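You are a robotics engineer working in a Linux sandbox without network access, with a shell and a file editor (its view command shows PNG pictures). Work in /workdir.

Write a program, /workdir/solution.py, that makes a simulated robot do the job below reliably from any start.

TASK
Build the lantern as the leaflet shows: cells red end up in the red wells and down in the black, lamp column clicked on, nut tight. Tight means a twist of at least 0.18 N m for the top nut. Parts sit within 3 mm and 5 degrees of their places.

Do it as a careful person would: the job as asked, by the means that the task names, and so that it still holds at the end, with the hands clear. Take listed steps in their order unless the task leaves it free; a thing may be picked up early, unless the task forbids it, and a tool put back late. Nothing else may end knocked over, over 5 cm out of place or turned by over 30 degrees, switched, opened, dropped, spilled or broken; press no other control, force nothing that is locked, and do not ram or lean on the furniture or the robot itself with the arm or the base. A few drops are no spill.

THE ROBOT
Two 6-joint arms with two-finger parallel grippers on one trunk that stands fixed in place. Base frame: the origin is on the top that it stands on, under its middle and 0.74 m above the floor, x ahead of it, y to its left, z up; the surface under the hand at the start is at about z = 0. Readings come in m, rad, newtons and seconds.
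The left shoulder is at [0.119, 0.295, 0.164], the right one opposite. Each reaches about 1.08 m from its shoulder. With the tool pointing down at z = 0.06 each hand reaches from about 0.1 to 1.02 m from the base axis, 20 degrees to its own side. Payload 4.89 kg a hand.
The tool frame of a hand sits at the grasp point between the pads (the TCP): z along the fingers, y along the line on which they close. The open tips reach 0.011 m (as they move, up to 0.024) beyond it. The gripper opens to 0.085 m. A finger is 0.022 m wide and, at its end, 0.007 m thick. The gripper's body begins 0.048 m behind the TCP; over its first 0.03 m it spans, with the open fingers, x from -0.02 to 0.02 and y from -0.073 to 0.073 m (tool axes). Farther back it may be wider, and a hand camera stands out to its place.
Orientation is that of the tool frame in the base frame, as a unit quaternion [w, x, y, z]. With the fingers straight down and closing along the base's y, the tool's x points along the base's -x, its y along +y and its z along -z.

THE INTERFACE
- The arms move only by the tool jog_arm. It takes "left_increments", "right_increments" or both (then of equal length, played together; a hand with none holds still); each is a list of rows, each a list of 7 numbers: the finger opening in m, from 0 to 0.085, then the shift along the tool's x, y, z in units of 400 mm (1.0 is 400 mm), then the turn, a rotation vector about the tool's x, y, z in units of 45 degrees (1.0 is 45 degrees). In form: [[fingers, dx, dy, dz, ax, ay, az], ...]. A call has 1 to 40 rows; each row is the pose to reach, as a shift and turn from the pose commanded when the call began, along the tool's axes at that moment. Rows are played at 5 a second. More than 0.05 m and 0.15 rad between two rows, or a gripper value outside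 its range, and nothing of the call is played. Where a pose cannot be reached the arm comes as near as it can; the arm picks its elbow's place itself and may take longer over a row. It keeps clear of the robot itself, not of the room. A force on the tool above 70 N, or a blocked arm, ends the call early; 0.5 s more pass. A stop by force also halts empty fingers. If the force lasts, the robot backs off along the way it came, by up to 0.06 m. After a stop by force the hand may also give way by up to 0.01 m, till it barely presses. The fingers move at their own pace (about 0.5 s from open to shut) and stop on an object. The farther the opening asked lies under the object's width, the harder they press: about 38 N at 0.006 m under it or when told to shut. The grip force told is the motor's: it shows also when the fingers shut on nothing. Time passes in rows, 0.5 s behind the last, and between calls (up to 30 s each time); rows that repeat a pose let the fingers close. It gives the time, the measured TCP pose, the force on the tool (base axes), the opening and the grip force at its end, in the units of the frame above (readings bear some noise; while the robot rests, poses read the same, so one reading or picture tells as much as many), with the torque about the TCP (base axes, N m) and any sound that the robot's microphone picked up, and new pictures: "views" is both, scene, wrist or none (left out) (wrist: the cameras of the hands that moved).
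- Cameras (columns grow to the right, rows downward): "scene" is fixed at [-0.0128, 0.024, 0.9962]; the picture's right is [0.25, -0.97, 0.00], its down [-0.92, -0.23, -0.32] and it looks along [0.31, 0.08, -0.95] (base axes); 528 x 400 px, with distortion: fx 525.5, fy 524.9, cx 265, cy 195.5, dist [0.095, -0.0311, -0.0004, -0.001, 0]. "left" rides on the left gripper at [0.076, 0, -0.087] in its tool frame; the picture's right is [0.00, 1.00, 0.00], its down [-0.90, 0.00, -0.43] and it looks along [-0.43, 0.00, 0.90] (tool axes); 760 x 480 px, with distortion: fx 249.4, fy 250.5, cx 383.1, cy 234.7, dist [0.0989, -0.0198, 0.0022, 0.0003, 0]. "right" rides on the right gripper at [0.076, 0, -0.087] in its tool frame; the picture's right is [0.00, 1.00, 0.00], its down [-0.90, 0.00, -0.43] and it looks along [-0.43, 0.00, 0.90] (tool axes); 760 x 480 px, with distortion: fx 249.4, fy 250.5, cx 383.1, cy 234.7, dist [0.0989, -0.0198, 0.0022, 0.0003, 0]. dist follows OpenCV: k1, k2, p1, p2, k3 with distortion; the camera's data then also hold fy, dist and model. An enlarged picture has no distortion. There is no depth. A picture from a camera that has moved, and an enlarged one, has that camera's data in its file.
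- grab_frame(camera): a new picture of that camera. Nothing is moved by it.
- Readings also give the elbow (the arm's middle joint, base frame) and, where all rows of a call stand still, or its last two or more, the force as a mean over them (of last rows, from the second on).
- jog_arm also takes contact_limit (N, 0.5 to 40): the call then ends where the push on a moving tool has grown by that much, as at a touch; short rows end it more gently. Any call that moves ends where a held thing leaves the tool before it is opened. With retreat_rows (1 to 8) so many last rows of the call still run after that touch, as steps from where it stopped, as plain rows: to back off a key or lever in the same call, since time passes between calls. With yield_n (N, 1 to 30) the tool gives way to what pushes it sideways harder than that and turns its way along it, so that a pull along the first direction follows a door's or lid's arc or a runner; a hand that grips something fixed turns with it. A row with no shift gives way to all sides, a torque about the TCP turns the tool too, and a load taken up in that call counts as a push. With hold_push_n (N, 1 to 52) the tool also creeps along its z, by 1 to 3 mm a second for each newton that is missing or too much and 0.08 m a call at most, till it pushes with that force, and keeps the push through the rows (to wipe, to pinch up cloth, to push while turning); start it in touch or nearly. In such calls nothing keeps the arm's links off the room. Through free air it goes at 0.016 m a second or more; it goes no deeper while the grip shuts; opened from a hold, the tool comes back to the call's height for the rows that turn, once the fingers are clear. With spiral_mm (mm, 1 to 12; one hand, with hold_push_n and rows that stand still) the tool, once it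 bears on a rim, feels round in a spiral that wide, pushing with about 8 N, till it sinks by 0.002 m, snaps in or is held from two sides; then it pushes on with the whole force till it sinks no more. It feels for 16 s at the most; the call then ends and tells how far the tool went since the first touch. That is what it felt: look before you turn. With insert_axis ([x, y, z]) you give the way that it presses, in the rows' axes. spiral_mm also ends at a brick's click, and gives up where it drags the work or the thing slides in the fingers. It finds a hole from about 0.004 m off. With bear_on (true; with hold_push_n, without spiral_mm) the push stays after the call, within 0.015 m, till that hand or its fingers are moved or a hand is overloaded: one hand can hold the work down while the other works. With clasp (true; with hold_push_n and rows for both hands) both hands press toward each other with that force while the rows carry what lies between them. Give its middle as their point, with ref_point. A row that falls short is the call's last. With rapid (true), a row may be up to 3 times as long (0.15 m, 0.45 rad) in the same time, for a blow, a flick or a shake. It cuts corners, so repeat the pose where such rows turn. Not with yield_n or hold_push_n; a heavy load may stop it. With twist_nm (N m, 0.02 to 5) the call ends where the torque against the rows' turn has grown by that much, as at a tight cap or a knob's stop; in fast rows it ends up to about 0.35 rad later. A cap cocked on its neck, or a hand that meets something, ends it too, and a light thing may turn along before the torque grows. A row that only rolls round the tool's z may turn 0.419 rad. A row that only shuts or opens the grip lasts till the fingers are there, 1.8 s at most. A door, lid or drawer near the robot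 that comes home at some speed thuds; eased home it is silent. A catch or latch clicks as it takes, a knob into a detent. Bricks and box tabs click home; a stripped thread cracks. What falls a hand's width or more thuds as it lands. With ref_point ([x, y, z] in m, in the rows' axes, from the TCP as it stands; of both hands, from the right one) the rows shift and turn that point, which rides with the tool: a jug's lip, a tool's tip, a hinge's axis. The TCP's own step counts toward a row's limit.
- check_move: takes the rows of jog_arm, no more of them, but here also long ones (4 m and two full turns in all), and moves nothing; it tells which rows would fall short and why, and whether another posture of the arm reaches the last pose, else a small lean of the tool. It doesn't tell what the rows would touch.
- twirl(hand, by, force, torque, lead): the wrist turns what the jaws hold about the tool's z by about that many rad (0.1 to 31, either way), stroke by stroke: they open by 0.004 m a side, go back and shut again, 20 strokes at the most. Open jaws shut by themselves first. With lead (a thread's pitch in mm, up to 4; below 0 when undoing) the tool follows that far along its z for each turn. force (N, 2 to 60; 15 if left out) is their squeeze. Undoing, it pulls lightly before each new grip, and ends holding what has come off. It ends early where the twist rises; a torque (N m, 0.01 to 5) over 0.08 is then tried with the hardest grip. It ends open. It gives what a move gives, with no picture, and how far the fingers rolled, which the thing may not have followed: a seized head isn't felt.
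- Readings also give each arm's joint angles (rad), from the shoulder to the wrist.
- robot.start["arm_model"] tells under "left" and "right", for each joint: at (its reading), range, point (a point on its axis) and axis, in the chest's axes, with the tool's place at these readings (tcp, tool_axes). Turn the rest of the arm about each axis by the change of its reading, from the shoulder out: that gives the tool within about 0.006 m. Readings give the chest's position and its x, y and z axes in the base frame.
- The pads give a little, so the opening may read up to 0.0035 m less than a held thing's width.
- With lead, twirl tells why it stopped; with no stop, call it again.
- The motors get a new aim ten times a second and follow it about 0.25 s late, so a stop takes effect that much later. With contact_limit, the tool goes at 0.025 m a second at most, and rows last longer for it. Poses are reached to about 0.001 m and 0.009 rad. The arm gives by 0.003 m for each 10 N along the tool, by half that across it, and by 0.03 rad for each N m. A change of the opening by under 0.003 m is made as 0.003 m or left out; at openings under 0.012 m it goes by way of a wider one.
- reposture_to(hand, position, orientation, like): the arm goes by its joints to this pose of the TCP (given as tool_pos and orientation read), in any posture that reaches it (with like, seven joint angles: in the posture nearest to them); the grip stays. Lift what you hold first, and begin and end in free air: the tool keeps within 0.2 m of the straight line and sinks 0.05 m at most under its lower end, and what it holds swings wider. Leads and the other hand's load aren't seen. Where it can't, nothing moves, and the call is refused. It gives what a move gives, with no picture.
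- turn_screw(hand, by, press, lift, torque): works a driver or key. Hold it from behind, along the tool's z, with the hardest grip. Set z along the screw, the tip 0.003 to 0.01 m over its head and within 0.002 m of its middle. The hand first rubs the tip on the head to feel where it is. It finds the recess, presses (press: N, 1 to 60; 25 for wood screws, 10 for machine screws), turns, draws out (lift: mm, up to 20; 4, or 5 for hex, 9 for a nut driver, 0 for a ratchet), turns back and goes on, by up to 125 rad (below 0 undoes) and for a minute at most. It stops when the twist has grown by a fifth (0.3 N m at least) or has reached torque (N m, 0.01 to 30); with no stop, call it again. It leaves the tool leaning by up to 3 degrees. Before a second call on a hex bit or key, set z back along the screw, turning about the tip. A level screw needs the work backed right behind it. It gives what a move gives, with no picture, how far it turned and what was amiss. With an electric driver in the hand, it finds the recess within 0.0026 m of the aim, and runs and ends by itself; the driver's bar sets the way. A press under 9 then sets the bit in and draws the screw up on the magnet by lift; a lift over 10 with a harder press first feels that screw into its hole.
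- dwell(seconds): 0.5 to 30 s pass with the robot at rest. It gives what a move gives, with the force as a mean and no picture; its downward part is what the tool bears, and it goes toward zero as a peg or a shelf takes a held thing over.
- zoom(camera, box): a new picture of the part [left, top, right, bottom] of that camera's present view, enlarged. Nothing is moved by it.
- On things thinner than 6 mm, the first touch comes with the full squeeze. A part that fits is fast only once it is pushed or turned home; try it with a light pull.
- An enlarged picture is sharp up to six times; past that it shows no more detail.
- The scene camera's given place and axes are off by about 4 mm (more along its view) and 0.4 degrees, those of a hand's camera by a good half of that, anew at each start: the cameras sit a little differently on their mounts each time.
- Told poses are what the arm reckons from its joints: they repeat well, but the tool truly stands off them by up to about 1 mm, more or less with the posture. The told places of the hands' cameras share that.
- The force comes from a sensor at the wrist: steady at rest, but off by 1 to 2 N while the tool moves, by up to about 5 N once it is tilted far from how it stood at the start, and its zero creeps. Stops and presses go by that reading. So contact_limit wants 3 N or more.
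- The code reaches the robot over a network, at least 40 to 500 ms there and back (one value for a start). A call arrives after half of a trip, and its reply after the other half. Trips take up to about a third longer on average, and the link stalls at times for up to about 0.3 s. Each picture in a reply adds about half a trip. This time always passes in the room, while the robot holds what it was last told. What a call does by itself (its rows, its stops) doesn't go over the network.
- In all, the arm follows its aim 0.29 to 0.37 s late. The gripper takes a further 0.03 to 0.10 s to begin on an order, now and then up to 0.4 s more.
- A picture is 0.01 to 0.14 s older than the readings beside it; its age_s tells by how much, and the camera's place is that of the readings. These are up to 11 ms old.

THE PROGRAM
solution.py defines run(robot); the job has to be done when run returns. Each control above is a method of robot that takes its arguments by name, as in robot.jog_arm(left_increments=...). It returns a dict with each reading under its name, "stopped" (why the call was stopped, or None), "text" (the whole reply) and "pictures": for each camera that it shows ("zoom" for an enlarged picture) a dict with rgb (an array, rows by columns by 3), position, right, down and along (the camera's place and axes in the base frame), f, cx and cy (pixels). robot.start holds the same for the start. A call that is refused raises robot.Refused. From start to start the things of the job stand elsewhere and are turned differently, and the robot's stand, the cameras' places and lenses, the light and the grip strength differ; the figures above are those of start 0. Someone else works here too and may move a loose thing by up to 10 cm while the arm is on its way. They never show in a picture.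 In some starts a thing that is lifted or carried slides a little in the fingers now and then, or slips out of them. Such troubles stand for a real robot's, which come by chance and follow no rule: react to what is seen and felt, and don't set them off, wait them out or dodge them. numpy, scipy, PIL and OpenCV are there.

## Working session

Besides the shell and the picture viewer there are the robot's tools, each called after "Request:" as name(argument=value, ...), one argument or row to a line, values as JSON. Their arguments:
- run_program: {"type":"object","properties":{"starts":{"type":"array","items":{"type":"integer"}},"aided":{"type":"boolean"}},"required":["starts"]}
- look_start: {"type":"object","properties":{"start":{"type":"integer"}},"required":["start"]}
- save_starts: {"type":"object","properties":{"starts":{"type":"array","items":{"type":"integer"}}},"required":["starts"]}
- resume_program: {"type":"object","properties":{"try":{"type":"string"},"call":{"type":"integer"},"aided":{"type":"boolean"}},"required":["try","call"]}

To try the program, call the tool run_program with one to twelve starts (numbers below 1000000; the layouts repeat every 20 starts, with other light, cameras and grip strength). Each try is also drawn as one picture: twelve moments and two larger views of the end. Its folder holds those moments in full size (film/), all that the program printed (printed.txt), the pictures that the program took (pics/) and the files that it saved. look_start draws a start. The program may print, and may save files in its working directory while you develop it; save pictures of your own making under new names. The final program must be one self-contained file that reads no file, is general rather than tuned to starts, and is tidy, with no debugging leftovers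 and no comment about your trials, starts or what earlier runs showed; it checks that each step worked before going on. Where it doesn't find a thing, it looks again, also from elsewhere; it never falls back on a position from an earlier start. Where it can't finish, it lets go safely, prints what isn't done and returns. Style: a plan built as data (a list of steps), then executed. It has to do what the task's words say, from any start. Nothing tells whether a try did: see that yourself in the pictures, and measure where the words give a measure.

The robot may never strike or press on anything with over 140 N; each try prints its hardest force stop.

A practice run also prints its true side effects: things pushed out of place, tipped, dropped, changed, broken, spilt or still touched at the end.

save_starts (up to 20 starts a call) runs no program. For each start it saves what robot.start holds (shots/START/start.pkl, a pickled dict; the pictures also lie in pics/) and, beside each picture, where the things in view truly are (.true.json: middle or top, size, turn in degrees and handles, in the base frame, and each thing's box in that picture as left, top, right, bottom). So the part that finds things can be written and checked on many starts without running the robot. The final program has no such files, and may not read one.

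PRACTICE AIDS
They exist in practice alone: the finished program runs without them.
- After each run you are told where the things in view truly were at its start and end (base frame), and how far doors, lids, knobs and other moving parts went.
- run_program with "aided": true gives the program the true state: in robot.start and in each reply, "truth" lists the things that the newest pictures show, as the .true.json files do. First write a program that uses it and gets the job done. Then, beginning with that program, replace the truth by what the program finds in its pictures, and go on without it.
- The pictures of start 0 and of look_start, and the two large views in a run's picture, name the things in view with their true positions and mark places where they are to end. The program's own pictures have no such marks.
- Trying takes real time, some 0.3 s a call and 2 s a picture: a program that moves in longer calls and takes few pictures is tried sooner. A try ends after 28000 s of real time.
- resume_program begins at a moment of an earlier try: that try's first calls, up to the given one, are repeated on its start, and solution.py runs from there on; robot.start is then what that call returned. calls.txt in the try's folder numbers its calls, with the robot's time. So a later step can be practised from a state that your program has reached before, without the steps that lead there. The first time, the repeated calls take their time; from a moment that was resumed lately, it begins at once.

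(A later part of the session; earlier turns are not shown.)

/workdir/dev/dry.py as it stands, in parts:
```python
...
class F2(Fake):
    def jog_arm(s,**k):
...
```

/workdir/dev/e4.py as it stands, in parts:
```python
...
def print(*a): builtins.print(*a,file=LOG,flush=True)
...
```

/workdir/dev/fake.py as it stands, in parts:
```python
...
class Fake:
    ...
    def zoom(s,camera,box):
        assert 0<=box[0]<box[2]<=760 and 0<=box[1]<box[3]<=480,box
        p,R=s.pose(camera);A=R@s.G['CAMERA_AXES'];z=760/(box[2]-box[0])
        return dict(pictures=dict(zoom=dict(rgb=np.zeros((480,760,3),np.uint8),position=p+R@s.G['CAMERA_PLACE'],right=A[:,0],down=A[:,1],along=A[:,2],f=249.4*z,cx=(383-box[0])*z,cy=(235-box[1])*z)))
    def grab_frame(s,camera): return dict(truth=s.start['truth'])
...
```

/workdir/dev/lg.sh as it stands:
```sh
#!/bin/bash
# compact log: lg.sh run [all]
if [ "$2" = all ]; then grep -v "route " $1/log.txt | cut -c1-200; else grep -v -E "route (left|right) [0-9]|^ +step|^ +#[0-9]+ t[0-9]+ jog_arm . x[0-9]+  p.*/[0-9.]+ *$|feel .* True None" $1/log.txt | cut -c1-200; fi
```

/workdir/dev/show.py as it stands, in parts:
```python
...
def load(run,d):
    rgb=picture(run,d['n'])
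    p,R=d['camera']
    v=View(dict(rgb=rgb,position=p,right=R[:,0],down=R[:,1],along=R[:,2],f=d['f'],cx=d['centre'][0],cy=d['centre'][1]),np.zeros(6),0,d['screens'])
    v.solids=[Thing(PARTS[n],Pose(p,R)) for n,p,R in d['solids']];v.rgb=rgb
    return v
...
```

```bash
cd /workdir && dev/lg.sh runs/013_start0 | sed -n 171,260p | sed "s/{'stops so far.*//"; ls runs/013_start0/film runs/013_start0/pics | head -80; cat start0/pics/000_scene.json | head -50; ls start0/pics shots/0 shots/0/pics
```

```text
  feel right 25 False [272.56  54.5    1.74] tilt[-0.22 -0.05] cpu0.0
      #168 t306 jog_arm r x5 {'contact_limit': 35} p[276.7  48.8  61.8] F[ 0.6  0.3 -0.4] T[ 7. 12.  9.] gap25.8/37.2 stopped in row 5 (right hand): touch 
  feel right 35 False [272.56  54.5    1.74] tilt[-0.22 -0.05] cpu0.0
  let_go right
      #169 t307 jog_arm r x2  p[277.   48.7  61.9] F[ 1.8 -0.2 -0.9] T[ 1. 12.  5.] gap32.3/0.1  
      #170 t310 jog_arm r x9  p[277.1  48.9 229.4] F[ 1.2  0.1 -1.5] T[10. 21.  4.] gap32.7/0.2  
fit_part cover
  pick left cover
      #171 t315 jog_arm r x22  p[ 281.2 -196.2  624.5] F[ 1.  -0.1 -0.8] T[ 2. 14. -2.] gap32.7/0.0  
      #172 t316 jog_arm l x2  p[281.4 197.1 625.9] F[ 0.  -0.5  0.5] T[ 6. -2.  2.] gap42.6/0.0  
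      #173 t323 jog_arm l x29  p[240.4 -97.1 112.5] F[ 0.6 -3.1  1. ] T[ 42.   1. -17.] gap42.6/0.1  
    check_place left cover 0.015 pic#174 share 0.87 [236.56 -91.13   6.28] tilt[-0.    0.01] cpu0.1
      #175 t324 jog_arm l x2  p[246.2 -88.2  91.1] F[ 0.  -2.   0.9] T[ 28.  -8. -10.] gap42.6/0.0  
      #176 t326 jog_arm l x6 {'contact_limit': 4.0} p[246.3 -88.6  67.7] F[ 1.2 -2.   1.3] T[ 30.   3. -10.] gap42.6/0.0  
    check_place left cover 0.004 pic#177 share 0.58 [236.35 -91.1    6.55] tilt[-0.01  0.01] cpu0.1
      #178 t328 jog_arm l x1  p[246.  -88.6  68.4] F[ 1.3 -2.3  0.4] T[ 31.  13. -14.] gap42.6/0.0  
      #179 t330 jog_arm l x2  p[246.1 -88.6  68.5] F[ 0.4 -2.3  0.5] T[ 28.  -1. -11.] gap31.9/36.8  
      #180 t331 jog_arm l x3  p[246.1 -88.4  88.3] F[ 0.7 -2.4 -1.2] T[ 31.  10. -16.] gap31.9/38.0  
  set_in left
      #181 t335 jog_arm l x16  p[268.   74.8 260. ] F[ 0.7 -2.1 -0.6] T[ 28.   4. -13.] gap31.9/37.4  
    check_base left pic#182 share 0.70 [259.12  70.71  -0.  ] tilt[-0.01 -0.  ] yaw 38.3 cpu0.1
    check_load left pic#183 share 0.68 off[ 0.36 -0.99 -0.44] rot[0.39 0.34 0.06] cpu0.4
      #184 t337 jog_arm l x1  p[269.3  71.8 261.5] F[ 0.  -1.6  0.4] T[ 25. -10.  -7.] gap31.9/37.1  
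      #185 t338 jog_arm l x3  p[269.7  73.2 219.9] F[ 0.7 -2.1  0.7] T[ 32.  -6. -12.] gap31.9/37.4  
    check_load left pic#186 share 0.68 off[ 0.61 -1.14 -0.37] rot[0.37 0.28 0.06] cpu0.4
      #187 t340 jog_arm l x1  p[269.7  71.7 215.2] F[ 0.6 -2.4  0. ] T[ 32.  -2. -13.] gap31.9/37.4  
      #188 t341 jog_arm l x1  p[269.6  72.6 215.1] F[ 1.  -2.1  0.1] T[ 30.   1. -13.] gap31.9/37.5  
      #189 t342 jog_arm l x31 {'contact_limit': 4.0} p[268.7  73.  211.1] F[ 1.5 -1.9 -0.9] T[ 25.  17. -14.] gap31.9/37.2 stopped in row 3 (left hand): touch 
    feel left False [258.33  71.14 149.01] tilt[-0.25  0.26] cpu0.0
      #190 t343 jog_arm l x3 {'contact_limit': 8} p[268.   72.3 202.9] F[1.1 0.4 1.2] T[ 33.  -5. -11.] gap31.9/37.0  
  feel left 8 True [257.6   70.68 140.81] tilt[-0.22  0.04] cpu0.0
      #191 t345 jog_arm l x3 {'contact_limit': 8} p[265.5  71.5 194.4] F[ 2.5 -0.8  0.3] T[ 35.  -2. -14.] gap31.9/37.6  
  feel left 8 True [255.23  69.78 132.29] tilt[-0.34  0.13] cpu0.0
      #192 t346 jog_arm l x3 {'contact_limit': 8} p[263.7  71.  185.8] F[ 2.6 -0.4  1.1] T[ 28. -10.  -7.] gap31.9/37.2  
  feel left 8 True [253.43  69.28 123.69] tilt[-0.34  0.13] cpu0.0
      #193 t347 jog_arm l x3 {'contact_limit': 8} p[260.9  70.5 177. ] F[ 3.5 -0.7  0.4] T[23. -1. -7.] gap31.9/37.7  
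  feel left 8 True [250.65  68.65 114.89] tilt[-0.36  0.24] cpu0.0
      #194 t349 jog_arm l x3 {'contact_limit': 8} p[258.8  70.1 168. ] F[ 3.1 -1.5  1.7] T[ 37. -18. -11.] gap31.9/37.2  
  feel left 8 True [248.53  68.38 105.89] tilt[-0.34  0.13] cpu0.0
      #195 t350 jog_arm l x3 {'contact_limit': 8} p[256.7  69.6 159.4] F[ 3.3 -1.   0.5] T[28. -8. -7.] gap31.9/37.4  
  feel left 8 True [246.43  67.88  97.29] tilt[-0.34  0.13] cpu0.0
      #196 t352 jog_arm l x3 {'contact_limit': 8} p[254.5  69.1 151.3] F[ 4.3 -0.8  1.4] T[ 30.  -6. -10.] gap31.9/37.1  
  feel left 8 True [244.23  67.39  89.19] tilt[-0.34  0.1 ] cpu0.0
      #197 t353 jog_arm l x3 {'contact_limit': 8} p[252.1  68.2 143.2] F[ 4.7 -0.9  2.4] T[ 33. -10. -11.] gap31.9/37.1  
  feel left 8 True [241.99  66.5   81.07] tilt[-0.48  0.12] cpu0.0
      #198 t354 jog_arm l x3 {'contact_limit': 15} p[249.2  67.6 132.1] F[ 4.5 -0.8  2.7] T[ 32. -15. -10.] gap31.9/37.9  
  feel left 15 True [239.09  65.9   69.97] tilt[-0.48  0.12] cpu0.0
      #199 t356 jog_arm l x3 {'contact_limit': 15} p[246.6  66.9 121.8] F[ 5.  -0.6  2.9] T[ 31. -15.  -9.] gap31.9/37.3  
  feel left 15 True [236.49  65.2   59.67] tilt[-0.48  0.12] cpu0.0
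      #200 t357 jog_arm l x3 {'contact_limit': 15} p[244.4  65.7 111.9] F[ 5.8 -0.3  4.1] T[ 22. -19.  -4.] gap31.9/37.0  
  feel left 15 True [234.42  63.89  49.75] tilt[-0.61  0.21] cpu0.0
      #201 t358 jog_arm l x3 {'contact_limit': 15} p[244.4  65.8 111. ] F[ 3.4 -0.2 -0.3] T[16. -5. -2.] gap31.9/37.4 stopped in row 3 (left hand): touch 
  feel left 15 False [234.44  63.85  48.85] tilt[-0.63  0.35] cpu0.0
      #202 t360 jog_arm l x4 {'contact_limit': 25} p[246.1  65.7 109.6] F[ 3.5 -2.3 -0.7] T[ 41.   0. -21.] gap31.5/37.3 stopped in row 4 (left hand): touch 
  feel left 25 False [235.82  64.1   47.49] tilt[-0.33  0.03] cpu0.0
  let_go left
      #203 t361 jog_arm l x2  p[245.4  65.5 109.8] F[ 1.1 -3.   0.1] T[ 37.  14. -20.] gap38.8/0.0  
      #204 t364 jog_arm l x7  p[245.1  65.6 230.9] F[ 0.6 -1.6  0.3] T[21.  5. -8.] gap38.8/0.0  
fit_part lamp column
  pick left lamp column
      #205 t365 jog_arm l x2  p[245.1  65.6 230.9] F[ 0.7 -1.5  0.3] T[20.  5. -9.] gap31.9/0.0  
      #206 t370 jog_arm l x22  p[290.3 199.5 230.8] F[ 0.6 -1.6  0.9] T[20.  2. -5.] gap31.9/0.0  
      #207 t376 jog_arm l x26  p[331.5 322.4  97.3] F[ 1.3 -1.2  0.6] T[10. 14.  2.] gap31.9/0.1  
    check_place left lamp column 0.015 pic#208 share 0.86 [330.88 334.47   6.61] tilt[0. 0.] cpu0.1
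      #209 t378 jog_arm l x1  p[338.1 328.2  81. ] F[ 0.5 -1.7  0.7] T[16.  2. -3.] gap31.9/0.1  
      #210 t380 jog_arm l x8 {'contact_limit': 4.0} p[337.4 328.   51.6] F[ 0.9 -1.6  0.4] T[16. 10. -1.] gap31.9/0.0  
    check_place left lamp column 0.004 pic#211 share 0.87 [330.67 334.95   6.62] tilt[0.01 0.01] cpu0.1
      #212 t382 jog_arm l x2  p[337.4 328.   51.7] F[ 0.7 -1.5  0.9] T[14.  8.  0.] gap21.7/36.9  
      #213 t384 jog_arm l x3  p[336.9 328.3  71.3] F[ 0.9 -2.1 -0.3] T[26. 11. -3.] gap21.7/37.2  
  set_in left
      #214 t390 jog_arm l x30  p[299.4 189.8 165. ] F[ 0.  -1.5  0.8] T[20. -6. -6.] gap21.7/37.0  
      #215 t396 jog_arm l x26  p[267.5  73.9 244. ] F[ 0.4 -1.3  0.8] T[21.  0. -5.] gap21.7/37.5  
   pic#216 share 0.35
      !! check_base the base is not where it was
    !! set_in the base is not where it was
  !! fit_part the base is not where it was
Traceback (most recent call last):
  File "solution.py", line 1283, in run
    try: _run(Spy(robot))
         ~~~~^^^^^^^^^^^^
  File "solution.py", line 1200, in run
    fit_part(bench, part, well)
    ~~~~~~~~^^^^^^^^^^^^^^^^^^^
  File "solution.py", line 1236, in g
    try: r = f(*a, **k)
             ~^^^^^^^^^
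  File "solution.py", line 1180, in fit_part
    set_in(bench, arm, well, facing)
    ~~~~~~^^^^^^^^^^^^^^^^^^^^^^^^^^
  File "solution.py", line 1236, in g
runs/013_start0/film:
00_0s.png
01_30s.png
02_56s.png
03_77s.png
04_104s.png
05_123s.png
06_153s.png
07_187s.png
08_237s.png
09_284s.png
10_353s.png
11_397s.png

runs/013_start0/pics:
000_left.json
000_left.png
000_right.json
000_right.png
000_scene.json
000_scene.png
006_zoom.json
006_zoom.png
007_zoom.json
007_zoom.png
008_zoom.json
008_zoom.png
010_zoom.json
010_zoom.png
011_zoom.json
011_zoom.png
012_zoom.json
012_zoom.png
013_zoom.json
013_zoom.png
014_zoom.json
014_zoom.png
015_zoom.json
015_zoom.png
016_zoom.json
016_zoom.png
019_zoom.json
019_zoom.png
021_zoom.json
021_zoom.png
024_zoom.json
024_zoom.png
028_zoom.json
028_zoom.png
031_zoom.json
031_zoom.png
035_zoom.json
035_zoom.png
037_zoom.json
037_zoom.png
040_zoom.json
040_zoom.png
044_zoom.json
044_zoom.png
047_zoom.json
047_zoom.png
053_zoom.json
053_zoom.png
057_zoom.json
057_zoom.png
064_zoom.json
064_zoom.png
065_zoom.json
065_zoom.png
069_zoom.json
069_zoom.png
087_zoom.json
087_zoom.png
090_zoom.json
090_zoom.png
095_zoom.json
095_zoom.png
096_zoom.json
096_zoom.png
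100_zoom.json
{"position": [-0.0128, 0.024, 0.9962], "right": [0.2467, -0.9691, 0.0], "down": [-0.9184, -0.2338, -0.3192], "along": [0.3094, 0.0787, -0.9477], "f": 525.5, "cx": 265.0, "cy": 195.5, "fy": 524.9, "dist": [0.095, -0.0311, -0.0004, -0.001, 0], "model": "radial", "age_s": 0.054}shots/0:
pics
start.pkl

shots/0/pics:
000_left.json
000_left.png
000_left.true.json
000_right.json
000_right.png
000_right.true.json
000_scene.json
000_scene.png
000_scene.true.json

start0/pics:
000_left.json
000_left.png
000_right.json
000_right.png
000_scene.json
000_scene.png
```

View /workdir/runs/013_start0/film.png

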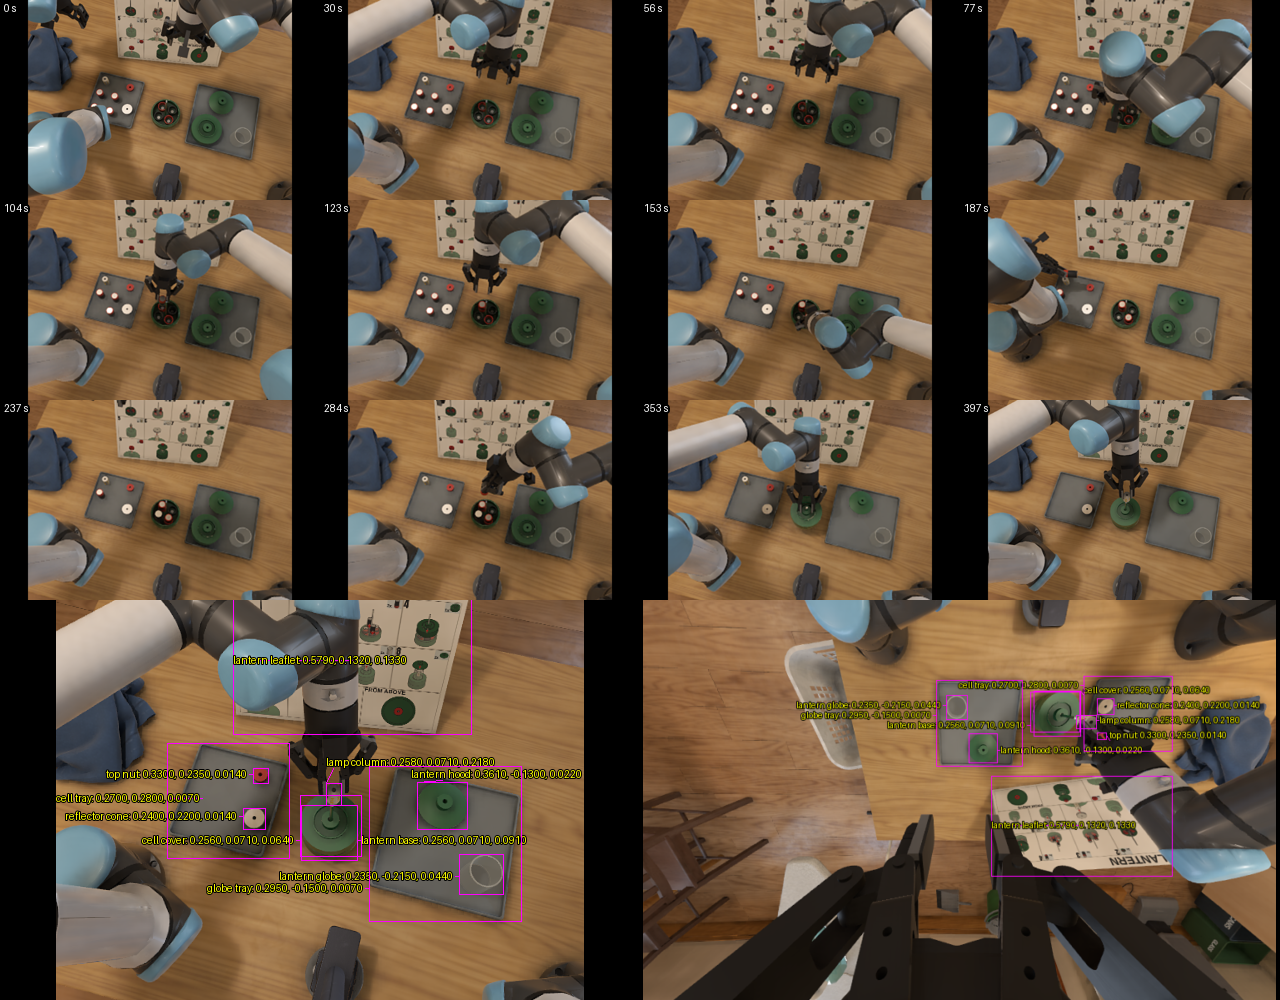

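```bash
cd /workdir && sed -n 40,66p runs/013_start0/calls.txt | cut -c1-150; python3 -c "
import json
d=json.load(open('shots/0/pics/000_scene.true.json'))
print(json.dumps(d)[:3000])"; cat dev/show.py; cat dev/e4.py | head -40
```

```text
40 87.4 s jog_arm
41 89.2 s jog_arm
42 89.3 s zoom
43 90.6 s jog_arm
44 92.8 s jog_arm
45 92.9 s zoom
46 94.0 s jog_arm
47 94.9 s jog_arm
48 97.0 s jog_arm
49 98.4 s jog_arm
50 102.2 s jog_arm
51 102.2 s zoom
52 102.4 s zoom
53 103.7 s jog_arm
54 104.9 s jog_arm
55 105.0 s zoom
56 106.4 s jog_arm
57 107.8 s jog_arm
58 109.2 s jog_arm
59 110.7 s jog_arm
60 112.3 s jog_arm
61 113.8 s jog_arm
62 115.4 s jog_arm
63 116.8 s jog_arm
64 118.6 s jog_arm
65 119.9 s jog_arm
66 122.5 s jog_arm
{"time_s": 0.0, "things": [{"name": "lantern base", "centre": [0.258, 0.071, 0.091], "size": [0.112, 0.112, 0.181], "yaw": -7.0, "tilt": 0, "foot_top_z": [0.0, 0.181], "box": [246, 198, 305, 258]}, {"name": "lantern cell", "centre": [0.21, 0.335, 0.031], "size": [0.026, 0.026, 0.05], "yaw": 180.0, "tilt": 0, "foot_top_z": [0.006, 0.056], "box": [126, 206, 139, 214]}, {"name": "lantern cell", "centre": [0.21, 0.275, 0.031], "size": [0.026, 0.026, 0.05], "yaw": 180.0, "tilt": 0, "foot_top_z": [0.006, 0.056], "box": [157, 214, 174, 234]}, {"name": "lantern cell", "centre": [0.27, 0.335, 0.031], "size": [0.026, 0.026, 0.05], "yaw": 180.0, "tilt": 0, "foot_top_z": [0.006, 0.056], "box": [136, 178, 154, 198]}, {"name": "lantern cell", "centre": [0.27, 0.275, 0.031], "size": [0.026, 0.026, 0.05], "yaw": 180.0, "tilt": 0, "foot_top_z": [0.006, 0.056], "box": [166, 186, 183, 205]}, {"name": "cell cover", "centre": [0.237, -0.092, 0.032], "size": [0.112, 0.112, 0.052], "yaw": 180.0, "tilt": 0, "foot_top_z": [0.006, 0.058], "box": [325, 228, 388, 291]}, {"name": "reflector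 cone", "centre": [0.24, 0.22, 0.014], "size": [0.04, 0.04, 0.016], "yaw": 180.0, "tilt": 0, "foot_top_z": [0.006, 0.022], "box": [187, 208, 209, 229]}, {"name": "lantern globe", "centre": [0.235, -0.215, 0.044], "size": [0.058, 0.057, 0.075], "yaw": 180.0, "tilt": 0, "foot_top_z": [0.006, 0.081], "box": [403, 254, 447, 294]}, {"name": "lantern hood", "centre": [0.361, -0.13, 0.022], "size": [0.096, 0.094, 0.031], "yaw": 180.0, "tilt": 0, "foot_top_z": [0.006, 0.037], "box": [361, 182, 411, 229]}, {"name": "lamp column", "centre": [0.33, 0.335, 0.026], "size": [0.022, 0.021, 0.04], "yaw": 180.0, "tilt": 0, "foot_top_z": [0.006, 0.046], "box": [148, 153, 163, 171]}, {"name": "top nut", "centre": [0.33, 0.235, 0.014], "size": [0.03, 0.03, 0.015], "yaw": 180.0, "tilt": 0, "foot_top_z": [0.006, 0.021], "box": [197, 168, 212, 183]}, {"name": "blue shorts", "centre": [0.371, 0.591, 0.034], "corners": [[0.247, 0.51, 0.003], [0.476, 0.536, 0.001], [0.445, 0.684, 0.034], [0.222, 0.629, 0.002]], "top_z": 0.115, "own_corners": [[0.382, 0.637, 0.001], [0.252, 0.628, 0.001], [0.253, 0.523, 0.005], [0.401, 0.498, 0.002]], "lies_open": 0.18, "neck": [0.295, 0.571, 0.001], "box": [-13, 54, 100, 183]}, {"name": "lantern leaflet", "centre": [0.579, 0.132, 0.133], "size": [0.42, 0.193, 0.265], "yaw": -82.0, "tilt": 0, "foot_top_z": [0.0, 0.265], "box": [171, -12, 389, 134]}, {"name": "cell tray", "centre": [0.27, 0.28, 0.007], "size": [0.19, 0.2, 0.014], "yaw": -90.0, "tilt": 0, "foot_top_z": [0.0, 0.014], "box": [117, 143, 233, 258]}, {"name": "globe tray", "centre": [0.295, -0.15, 0.007], "size": [0.25, 0.25, 0.014], "yaw": -90.0, "tilt": 0, "foot_top_z": [0.0, 0.014], "box": [313, 166, 465, 321]}]}
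"""show.py run_dir pic_numbers... : draws the best fit of those pictures into m.png"""
import sys,glob,pickle,numpy as np,cv2
from PIL import Image
for f in sorted(glob.glob('/workdir/src/[1-5]*.py')): exec(open(f).read())
PARTS={p.name:p for p in(BASE,CELL,COVER,COLUMN,REFLECTOR,GLOBE,HOOD,NUT)}
def picture(run,n):
    calls=[int(l.split()[0]) for l in open(run+'/calls.txt') if 'zoom' in l]
    files=sorted(glob.glob(run+'/pics/*_zoom.png'),key=lambda f:int(f.split('/')[-1].split('_')[0]))
    calls=calls[len(calls)-len(files):]
    return np.array(Image.open(files[calls.index(n)]).convert('RGB'))
def load(run,d):
    rgb=picture(run,d['n'])
    p,R=d['camera']
    v=View(dict(rgb=rgb,position=p,right=R[:,0],down=R[:,1],along=R[:,2],f=d['f'],cx=d['centre'][0],cy=d['centre'][1]),np.zeros(6),0,d['screens'])
    v.solids=[Thing(PARTS[n],Pose(p,R)) for n,p,R in d['solids']];v.rgb=rgb
    return v
def best_of(run):
    B={}
    for d in pickle.load(open(run+'/views.pkl','rb')):
        if d['n'] not in B or d['share']>B[d['n']]['share']: B[d['n']]=d
    return B
def draw(v,E,pose,text=''):
    im=v.rgb.copy();o,_=v.outline(E,pose,72)
    for u,c in zip(v.project(pose.to_base(o.points)),o.cues): cv2.circle(im,tuple((u*16).astype(int).tolist()),24,[(0,255,255),(0,80,255),(255,255,0)][c],-1,cv2.LINE_AA,4)
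    cv2.putText(im,text,(5,25),0,0.8,(255,255,255),2)
    return im
def sheet(ims,cols=3,scale=0.8,out='/workdir/m.png'):
    ims=ims+[0*ims[0]]*(-len(ims)%cols)
    im=np.vstack([np.hstack(ims[i:i+cols]) for i in range(0,len(ims),cols)])
    Image.fromarray(cv2.resize(im,None,fx=scale,fy=scale,interpolation=cv2.INTER_AREA)).save(out)
if __name__=='__main__':
    run=sys.argv[1];B=best_of(run);ims=[]
    for n in map(int,sys.argv[2:]):
        if n in B:
            d=B[n];ims.append(draw(load(run,d),eval(d['edges']),Pose(*d['pose']),f"{n} {d['share']:.2f}"))
        else: ims.append(picture(run,n))
    sheet(ims,min(3,len(ims)) if len(ims)!=4 else 2,0.66 if len(ims)>4 or len(ims)==3 else 1)
import pickle,time,builtins
LOG=open('log.txt','w')
def print(*a): builtins.print(*a,file=LOG,flush=True)
np.set_printoptions(precision=4,suppress=True,linewidth=200)
class Bench:
    def __init__(s,robot):
        s.robot=robot; s.arms=[Arm(s,n) for n in('left','right')]
        s.T=robot.start['truth']
        s.base=[t for t in s.T if t['name']=='lantern base']
    def room(s,arm):
        other=[a for a in s.arms if a is not arm][0]
        return Room(np.array([[0.3,0,0.2,0.19],[0.6,0.1,0.1,0.27],[0.6,-0.1,0.1,0.27]]),np.vstack([MAST,other.body()]),np.zeros((0,4)))
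def run(robot):
    b=Bench(robot);D=[]
    def keep(tag,a,v):
        D.append(dict(tag=tag,hand=a.name,pose=(a.pose.p,a.pose.R),gap=a.gap,screens=v.screens,pic=dict(rgb=v.rgb,position=v.told.p,right=v.told.R[:,0],down=v.told.R[:,1],along=v.told.R[:,2],f=v.f,cx=v.centre[0],cy=v.centre[1])))
    for a in b.arms: a.line(a.pose.shifted(UP*(0.38-a.pose.p[2])),0.04)
    for a in sorted(b.arms,key=lambda a:-abs(a.pose.p[1])):
        t=time.time();a.park();print(a.name,a.pose.p,a.posture,time.time()-t)
    T={}
    for a in b.arms:
        s=-a.kinematics.side
        keep('survey',a,a.look(vec(0.31,s*0.2,0.03),0.22))
        keep('wide',a,a.look(vec(0.40,s*0.05,0.03),0.36))
        for t in robot.grab_frame(camera=a.name)['truth']: T[(t['name'],tuple(t['centre']))]=t
    T=list(T.values())
    base=vec(*[t for t in T if t['name']=='lantern base'][0]['centre'][:2],0.036)
    for a in b.arms:
        s=a.kinematics.side
        for f,l,d,sl in [(0,-20,0.31,-5),(s*90,20,0.31,25),(s*160,0,0.3,5),(-s*80,10,0.3,15),(0,0,0.42,20)]:
            try:
                t=time.time();a.travel(viewpoint(base,f,l,d,sl));keep('base',a,a.look(base,0.065));print(a.name,f,time.time()-t)
            except Trouble as e: print(a.name,f,e)
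        a.park()
    pickle.dump((D,T),open('D.pkl','wb'))
```

```bash
cd /workdir && cat > dev/raw.py <<'EOF'
# raw helpers for resumed experiments
import numpy as np, builtins, pickle
from scipy.spatial.transform import Rotation as Rot
np.set_printoptions(precision=1, suppress=True, linewidth=220)
LOG=open('log.txt','w')
def log(*a): builtins.print(*a,file=LOG,flush=True)
class H:
    def __init__(s,robot,name,opening):
        s.r,s.n,s.o=robot,name,opening; s.read(robot.start)
    def read(s,rep):
        s.rep=rep;w,x,y,z=rep[s.n+'_orientation'];s.R=Rot.from_quat([x,y,z,w]).as_matrix();s.p=np.array(rep[s.n+'_tool_pos']);s.F=np.array(rep[s.n+'_contact_force']);s.T=np.array(rep[s.n+'_torque']);s.gap=rep[s.n+'_finger_gap']
        return rep
    def go(s,d,n=1,rot=(0,0,0),tail=0,**k):
        d=s.R.T@np.array(d,float)/1000; r=s.R.T@np.radians(rot)
        rows=[[s.o,*(d*f/0.4),*(r*f/(np.pi/4))] for f in list(np.arange(1,n+1)/n)+[1]*tail]
        return s.read(s.r.jog_arm(**{s.n+'_increments':np.array(rows).tolist()},**k))
    def grip(s,o): s.o=o/1000; return s.go((0,0,0),2)
    def say(s,tag='',name=None,near=None):
        t=''
        if name:
            T=s.r.grab_frame(camera=s.n).get('truth',[])
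            c=[x for x in T if x['name'] in name and (near is None or np.hypot(*(np.array(x['centre'][:2])*1000-near))<20)]
            t=' '.join(f"{x['name'][-6:]}{np.array(x['centre'])*1000}{np.array(x.get('foot_top_z',[0,0]))*1000}t{x.get('tilt')}y{x.get('yaw')}" for x in c)
        extra={a:b for a,b in s.rep.items() if not a.startswith(('left','right','chest','stop')) and a not in('t','text','pictures','truth')}
        log(tag,f"t{s.rep['t']:.0f} p{s.p*1000} F{s.F} T{s.T*100} gap{s.gap*1000:.1f}",(s.rep.get('stopped') or '')[:90],extra or '',t)
    def text(s): log('   TEXT',[l for l in s.rep.get('text','').split('\n') if not l.startswith(('left_','right_','chest','t:'))])
EOF
cat > dev/x1.py <<'EOF'
def run(robot):
    log(list(robot.start))
    h=H(robot,'right',0.018); N=('lantern cell',); W=(281,89)
    h.say('start',N,W)
    for i in range(14):
        h.go((0,0,-2),1,tail=1); h.say(i,N,W)
    h.grip(33); h.say('open',N,W)
    h.go((0,0,45),3); h.say('up',N,W)
    robot.zoom(camera='right',box=[250,150,510,314])
EOF
cat dev/raw.py dev/x1.py > solution.py
```

```text
(no output)
```

Request:
resume_program(
  try="013_start0",
  call=56,
  aided=true,
)

```text
start 0: the program ran to its end; ended at 129 s after 34 calls; force stops 0; side effects: none; picture: runs/014_start0/film.png
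truly, at the start (base frame, m): lantern base middle [0.258, 0.071, 0.091], turned -7.0 degrees; lantern cell middle [0.21, 0.335, 0.031], turned 180.0 degrees; lantern cell middle [0.21, 0.275, 0.031], turned 180.0 degrees; lantern cell middle [0.27, 0.335, 0.031], turned 180.0 degrees; lantern cell middle [0.27, 0.275, 0.031], turned 180.0 degrees; cell cover middle [0.237, -0.092, 0.032], turned 180.0 degrees; reflector cone middle [0.24, 0.22, 0.014], turned 180.0 degrees; lantern globe middle [0.235, -0.215, 0.044], turned 180.0 degrees; lantern hood middle [0.361, -0.13, 0.022], turned 180.0 degrees; lamp column middle [0.33, 0.335, 0.026], turned 180.0 degrees; top nut middle [0.33, 0.235, 0.014], turned 180.0 degrees; blue shorts middle [0.371, 0.591, 0.034], its own corners (two of the hem, then the upper outer ends) [[0.382, 0.637, 0.001], [0.252, 0.628, 0.001], [0.253, 0.523, 0.005], [0.401, 0.498, 0.002]], the middle of its top edge [0.295, 0.571, 0.001], 18% lying open; lantern leaflet middle [0.579, 0.132, 0.133], turned -82.0 degrees; cell tray middle [0.27, 0.28, 0.007], turned -90.0 degrees; globe tray middle [0.295, -0.15, 0.007], turned -90.0 degrees
truly, at the end (base frame, m): lantern base middle [0.258, 0.071, 0.091], turned -7.0 degrees; lantern cell middle [0.282, 0.089, 0.041], turned 172.0 degrees; lantern cell middle [0.21, 0.275, 0.031], turned 180.0 degrees; lantern cell middle [0.27, 0.335, 0.031], turned 180.0 degrees; lantern cell middle [0.27, 0.275, 0.031], turned 180.0 degrees; cell cover middle [0.237, -0.092, 0.032], turned 180.0 degrees; reflector cone middle [0.24, 0.22, 0.014], turned 180.0 degrees; lantern globe middle [0.235, -0.215, 0.044], turned 180.0 degrees; lantern hood middle [0.361, -0.13, 0.022], turned 180.0 degrees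; lamp column middle [0.33, 0.335, 0.026], turned 180.0 degrees; top nut middle [0.33, 0.235, 0.014], turned 180.0 degrees; cell tray middle [0.27, 0.28, 0.007], turned -90.0 degrees; globe tray middle [0.295, -0.15, 0.007], turned -90.0 degrees; lantern leaflet middle [0.579, 0.132, 0.133], turned -82.0 degrees
```

```bash
cd /workdir && cat runs/014_start0/log.txt; ls runs/014_start0/pics | tail -4
```

```text
['stopped', 'text', 't', 'left_tool_pos', 'left_orientation', 'left_contact_force', 'left_torque', 'left_finger_gap', 'left_grasp_force', 'left_joint angles', 'left_elbow', 'right_tool_pos', 'right_orientation', 'right_contact_force', 'right_torque', 'right_finger_gap', 'right_grasp_force', 'right_joint angles', 'right_elbow', "right joints allow a turn about the tool's z of", 'chest position', 'chest axes', 'truth', 'pictures', 'arm_model']
start t106 p[288.8  90.4  96.8] F[ 0.7 -0.3 -2. ] T[ 5. 15. -1.] gap25.5  {'arm_model': {'left': {'at': [-0.4407, -0.35901, 0.0, 2.10312, 1.74463, 1.57045, -0.44279], 'range': [[-2.96706, 2.96706], [-1.65806, 1.95477], [0.0, 0.0], [0.03491, 2.86234], [-1.15192, 4.76475], [-2.96706, 2.96706], [-3.05433, 3.05433]], 'point': [[0.06, 0.42, 0.0], [0.1189, 0.2952, 0.0], [0.1189, 0.2952, 0.0], [-0.0721, 0.35, 0.3979], [0.2772, 0.5147, 0.3303], [0.3313, 0.3998, 0.3303], [0.4218, 0.4425, 0.2304]], 'axis': [[0.0, 0.0, -1.0], [-0.4266, 0.9045, 0.0], [0.0, 0.0, 0.0], [-0.4266, 0.9045, 0.0], [0.4266, -0.9045, 0.0], [0.9045, 0.4266, 0.0006], [-0.0007, 0.0001, 1.0]], 'slides': [False, False, False, False, False, False, False], 'tcp': [0.4219, 0.4424, 0.0884], 'tool_axes': [[-1.0, 0.002, -0.0007], [0.002, 1.0, -0.0001], [0.0007, -0.0001, -1.0]]}, 'right': {'at': [0.72292, 0.14434, 0.0, 1.4385, 1.58476, 1.56853, 0.72274], 'range': [[-2.96706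, 2.96706], [-1.65806, 1.95477], [0.0, 0.0], [0.03491, 2.86234], [-1.15192, 4.76475], [-2.96706, 2.96706], [-3.05433, 3.05433]], 'point': [[0.06, -0.42, 0.0], [-0.0313, -0.3165, 0.0], [-0.0313, -0.3165, 0.0], [0.1012, -0.3743, 0.4206], [0.3951, -0.115, 0.4159], [0.3111, -0.0197, 0.4159], [0.3861, 0.0467, 0.3161]], 'axis': [[0.0, 0.0, 1.0], [-0.6616, 0.7499, 0.0], [0.0, 0.0, 0.0], [-0.6616, 0.7499, 0.0], [0.6616, -0.7499, 0.0], [-0.7499, -0.6616, -0.0019], [0.0, 0.0029, -1.0]], 'slides': [False, False, False, False, False, False, False], 'tcp': [0.3861, 0.0471, 0.174], 'tool_axes': [[-1.0, -0.0002, 0.0], [-0.0002, 1.0, 0.0029], [0.0, 0.0029, -1.0]]}}} n cell[282.  89.  64.][39. 89.]t0y172.0
0 t108 p[288.6  90.1  94.4] F[ 0.8 -0.5 -1.8] T[ 6. 17. -2.] gap25.5   n cell[282.  89.  62.][37. 87.]t0y172.0
1 t109 p[288.6  90.2  92.6] F[ 0.5 -0.2 -1.9] T[ 3. 12.  0.] gap25.5   n cell[282.  89.  60.][35. 85.]t0y172.0
2 t110 p[288.6  90.3  91.4] F[ 0.  -0.4 -0.1] T[ 4. 13.  0.] gap25.5   n cell[281.  89.  58.][33. 83.]t0y172.0
3 t112 p[288.7  90.4  91. ] F[-0.6 -0.8  3.6] T[-1. 19.  1.] gap25.5   n cell[282.  89.  58.][33. 83.]t0y172.0
4 t113 p[288.5  90.3  89.4] F[-0.9 -1.   4.3] T[ 3. 27.  0.] gap25.5   n cell[282.  89.  56.][31. 81.]t0y172.0
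5 t114 p[288.5  90.2  88.4] F[-1.  -1.2  7.7] T[-3. 25.  1.] gap25.5   n cell[282.  89.  55.][30. 81.]t0y172.0
6 t116 p[288.4  90.   87.2] F[-1.3 -1.4  9.4] T[-7. 31.  3.] gap25.5   n cell[282.  89.  54.][29. 79.]t0y172.0
7 t117 p[288.5  90.   86. ] F[-1.9 -1.7 11.7] T[-6. 32.  1.] gap25.5   n cell[282.  89.  53.][28. 78.]t0y172.0
8 t118 p[288.5  90.1  84.1] F[-1.9 -2.2 11.7] T[ 0. 35. -2.] gap25.5   n cell[282.  89.  51.][26. 76.]t0y172.0
9 t120 p[288.6  90.3  82. ] F[-1.8 -2.5 11.5] T[ 1. 37. -2.] gap25.5   n cell[282.  89.  49.][24. 74.]t0y172.0
10 t121 p[288.5  90.3  79.4] F[-1.8 -2.4 11.3] T[ 1. 34.  0.] gap25.5   n cell[282.  89.  46.][21. 71.]t0y172.0
11 t122 p[288.5  90.3  77.6] F[-1.7 -2.2 11.9] T[ 2. 32. -1.] gap25.5   n cell[282.  89.  45.][20. 70.]t0y172.0
12 t124 p[288.3  90.3  76. ] F[-2.  -2.4 12.2] T[ 4. 25. -4.] gap25.5   n cell[282.  89.  43.][18. 68.]t0y172.0
13 t125 p[288.3  90.1  74.2] F[-1.9 -1.9 12.3] T[ 0. 27. -2.] gap25.5   n cell[282.  89.  41.][16. 66.]t0y172.0
open t127 p[288.3  90.1  74.2] F[ 0.1 -0.7 -1.4] T[10.  8. -4.] gap33.4   n cell[282.  89.  41.][16. 66.]t0y172.0
up t129 p[287.8  90.1 114.5] F[ 0.4 -0.3 -1.7] T[ 6. 14. -5.] gap33.4   n cell[282.  89.  41.][16. 66.]t0y172.0
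108_right.json
108_right.png
109_zoom.json
109_zoom.png
```

```bash
cd /workdir && sed -i "s/a not in('t','text','pictures','truth')/a not in('t','text','pictures','truth','arm_model') and 'allow a turn' not in a/" dev/raw.py && cat > dev/x1.py <<'EOF'
def run(robot):
    h=H(robot,'right',0.018); N=('lantern cell',); W=(281,89)
    h.go((0,0,-24),12); h.say('fast',N,W)
    for i in range(10):
        h.go((0,0,-2),1,tail=1); h.say(i,N,W); h.text()
        if h.F[2]>35: break
    h.grip(33); h.say('open',N,W)
    h.go((0,0,45),3); h.say('up',N,W)
    robot.zoom(camera='right',box=[250,150,510,314])
EOF
cat dev/raw.py dev/x1.py > solution.py
```

```text
(no output)
```

Request:
resume_program(
  try="013_start0",
  call=56,
  aided=true,
)

```text
start 0: the program ran to its end; ended at 127 s after 27 calls; force stops 0; side effects: none; picture: runs/015_start0/film.png
truly, at the start (base frame, m): lantern base middle [0.258, 0.071, 0.091], turned -7.0 degrees; lantern cell middle [0.21, 0.335, 0.031], turned 180.0 degrees; lantern cell middle [0.21, 0.275, 0.031], turned 180.0 degrees; lantern cell middle [0.27, 0.335, 0.031], turned 180.0 degrees; lantern cell middle [0.27, 0.275, 0.031], turned 180.0 degrees; cell cover middle [0.237, -0.092, 0.032], turned 180.0 degrees; reflector cone middle [0.24, 0.22, 0.014], turned 180.0 degrees; lantern globe middle [0.235, -0.215, 0.044], turned 180.0 degrees; lantern hood middle [0.361, -0.13, 0.022], turned 180.0 degrees; lamp column middle [0.33, 0.335, 0.026], turned 180.0 degrees; top nut middle [0.33, 0.235, 0.014], turned 180.0 degrees; blue shorts middle [0.371, 0.591, 0.034], its own corners (two of the hem, then the upper outer ends) [[0.382, 0.637, 0.001], [0.252, 0.628, 0.001], [0.253, 0.523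, 0.005], [0.401, 0.498, 0.002]], the middle of its top edge [0.295, 0.571, 0.001], 18% lying open; lantern leaflet middle [0.579, 0.132, 0.133], turned -82.0 degrees; cell tray middle [0.27, 0.28, 0.007], turned -90.0 degrees; globe tray middle [0.295, -0.15, 0.007], turned -90.0 degrees
truly, at the end (base frame, m): lantern base middle [0.26, 0.071, 0.091], turned -5.0 degrees; lantern cell middle [0.283, 0.09, 0.037], turned 173.0 degrees; lantern cell middle [0.21, 0.275, 0.031], turned 180.0 degrees; lantern cell middle [0.27, 0.335, 0.031], turned 180.0 degrees; lantern cell middle [0.27, 0.275, 0.031], turned 180.0 degrees; cell cover middle [0.237, -0.092, 0.032], turned 180.0 degrees; reflector cone middle [0.24, 0.22, 0.014], turned 180.0 degrees; lantern globe middle [0.235, -0.215, 0.044], turned 180.0 degrees; lantern hood middle [0.361, -0.13, 0.022], turned 180.0 degrees; lamp column middle [0.33, 0.335, 0.026], turned 180.0 degrees; top nut middle [0.33, 0.235, 0.014], turned 180.0 degrees; cell tray middle [0.27, 0.28, 0.007], turned -90.0 degrees; globe tray middle [0.295, -0.15, 0.007], turned -90.0 degrees; lantern leaflet middle [0.579, 0.132, 0.133], turned -82.0 degrees
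```

```bash
cd /workdir && cat runs/015_start0/log.txt | cut -c1-250; ls runs/015_start0/pics | tail -4
```

```text
fast t110 p[288.4  90.2  77.8] F[-1.4 -2.6 12.4] T[ 1. 31. -4.] gap25.5   n cell[281.  89.  45.][20. 70.]t0y172.0
0 t111 p[288.3  90.2  75.6] F[-1.5 -2.  12.1] T[-3. 30. -1.] gap25.5   n cell[281.  89.  43.][18. 68.]t0y172.0
   TEXT ["right joints allow a turn about the tool's z of: [5.585, -0.524]"]
1 t112 p[288.3  90.1  73.8] F[-1.6 -2.1 12.1] T[-4. 29. -2.] gap25.5   n cell[281.  89.  41.][16. 66.]t0y172.0
   TEXT ["right joints allow a turn about the tool's z of: [5.585, -0.524]"]
2 t114 p[288.3  90.1  71.9] F[-1.6 -2.9 12.7] T[ 4. 29. -4.] gap25.5   n cell[281.  89.  39.][14. 64.]t0y172.0
   TEXT ["right joints allow a turn about the tool's z of: [5.585, -0.524]"]
3 t115 p[288.5  90.3  70. ] F[-1.8 -2.8 11.9] T[-2. 32. -1.] gap25.5   n cell[282.  89.  37.][12. 62.]t0y172.0
   TEXT ["right joints allow a turn about the tool's z of: [5.585, -0.524]"]
4 t116 p[288.5  90.3  70. ] F[-3.5 -4.3 18.8] T[-3. 29. -4.] gap25.5   n cell[282.  89.  37.][12. 62.]t0y172.0
   TEXT ["right joints allow a turn about the tool's z of: [5.585, -0.524]"]
5 t118 p[288.5  90.4  69.8] F[-4.7 -5.  23.9] T[-7. 35. -7.] gap25.5   n cell[282.  89.  37.][12. 62.]t0y172.0
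   TEXT ["right joints allow a turn about the tool's z of: [5.585, -0.524]"]
6 t119 p[288.7  90.4  69.2] F[-4.8 -5.9 25.8] T[ -6.  41. -11.] gap25.5   n cell[282.  89.  37.][12. 62.]t0y172.0
   TEXT ["right joints allow a turn about the tool's z of: [5.585, -0.524]"]
7 t120 p[289.1  90.6  67.7] F[-5.1 -6.4 28.1] T[ -7.  47. -10.] gap25.5   n cell[282.  89.  37.][12. 62.]t0y172.0
   TEXT ["right joints allow a turn about the tool's z of: [5.585, -0.524]"]
8 t122 p[289.1  90.6  66.8] F[-3.1 -6.1 30.6] T[-11.  47.  -9.] gap25.5   n cell[282.  89.  37.][12. 62.]t0y172.0
   TEXT ["right joints allow a turn about the tool's z of: [5.585, -0.524]"]
9 t123 p[289.5  90.5  63.9] F[-1.9 -5.5 27.4] T[ -7.  41. -12.] gap25.5   n cell[282.  89.  37.][12. 62.]t0y172.0
   TEXT ["right joints allow a turn about the tool's z of: [5.585, -0.524]"]
open t125 p[289.4  90.2  63.7] F[ 0.1 -2.4 -1.6] T[ 5. 17. -5.] gap33.1   n cell[283.  90.  37.][12. 62.]t0y173.0
up t127 p[288.1  90.1  98.7] F[ 0.1 -0.6 -1.9] T[10. 13. -7.] gap33.4   n cell[283.  90.  37.][12. 62.]t0y173.0
101_right.json
101_right.png
102_zoom.json
102_zoom.png
```

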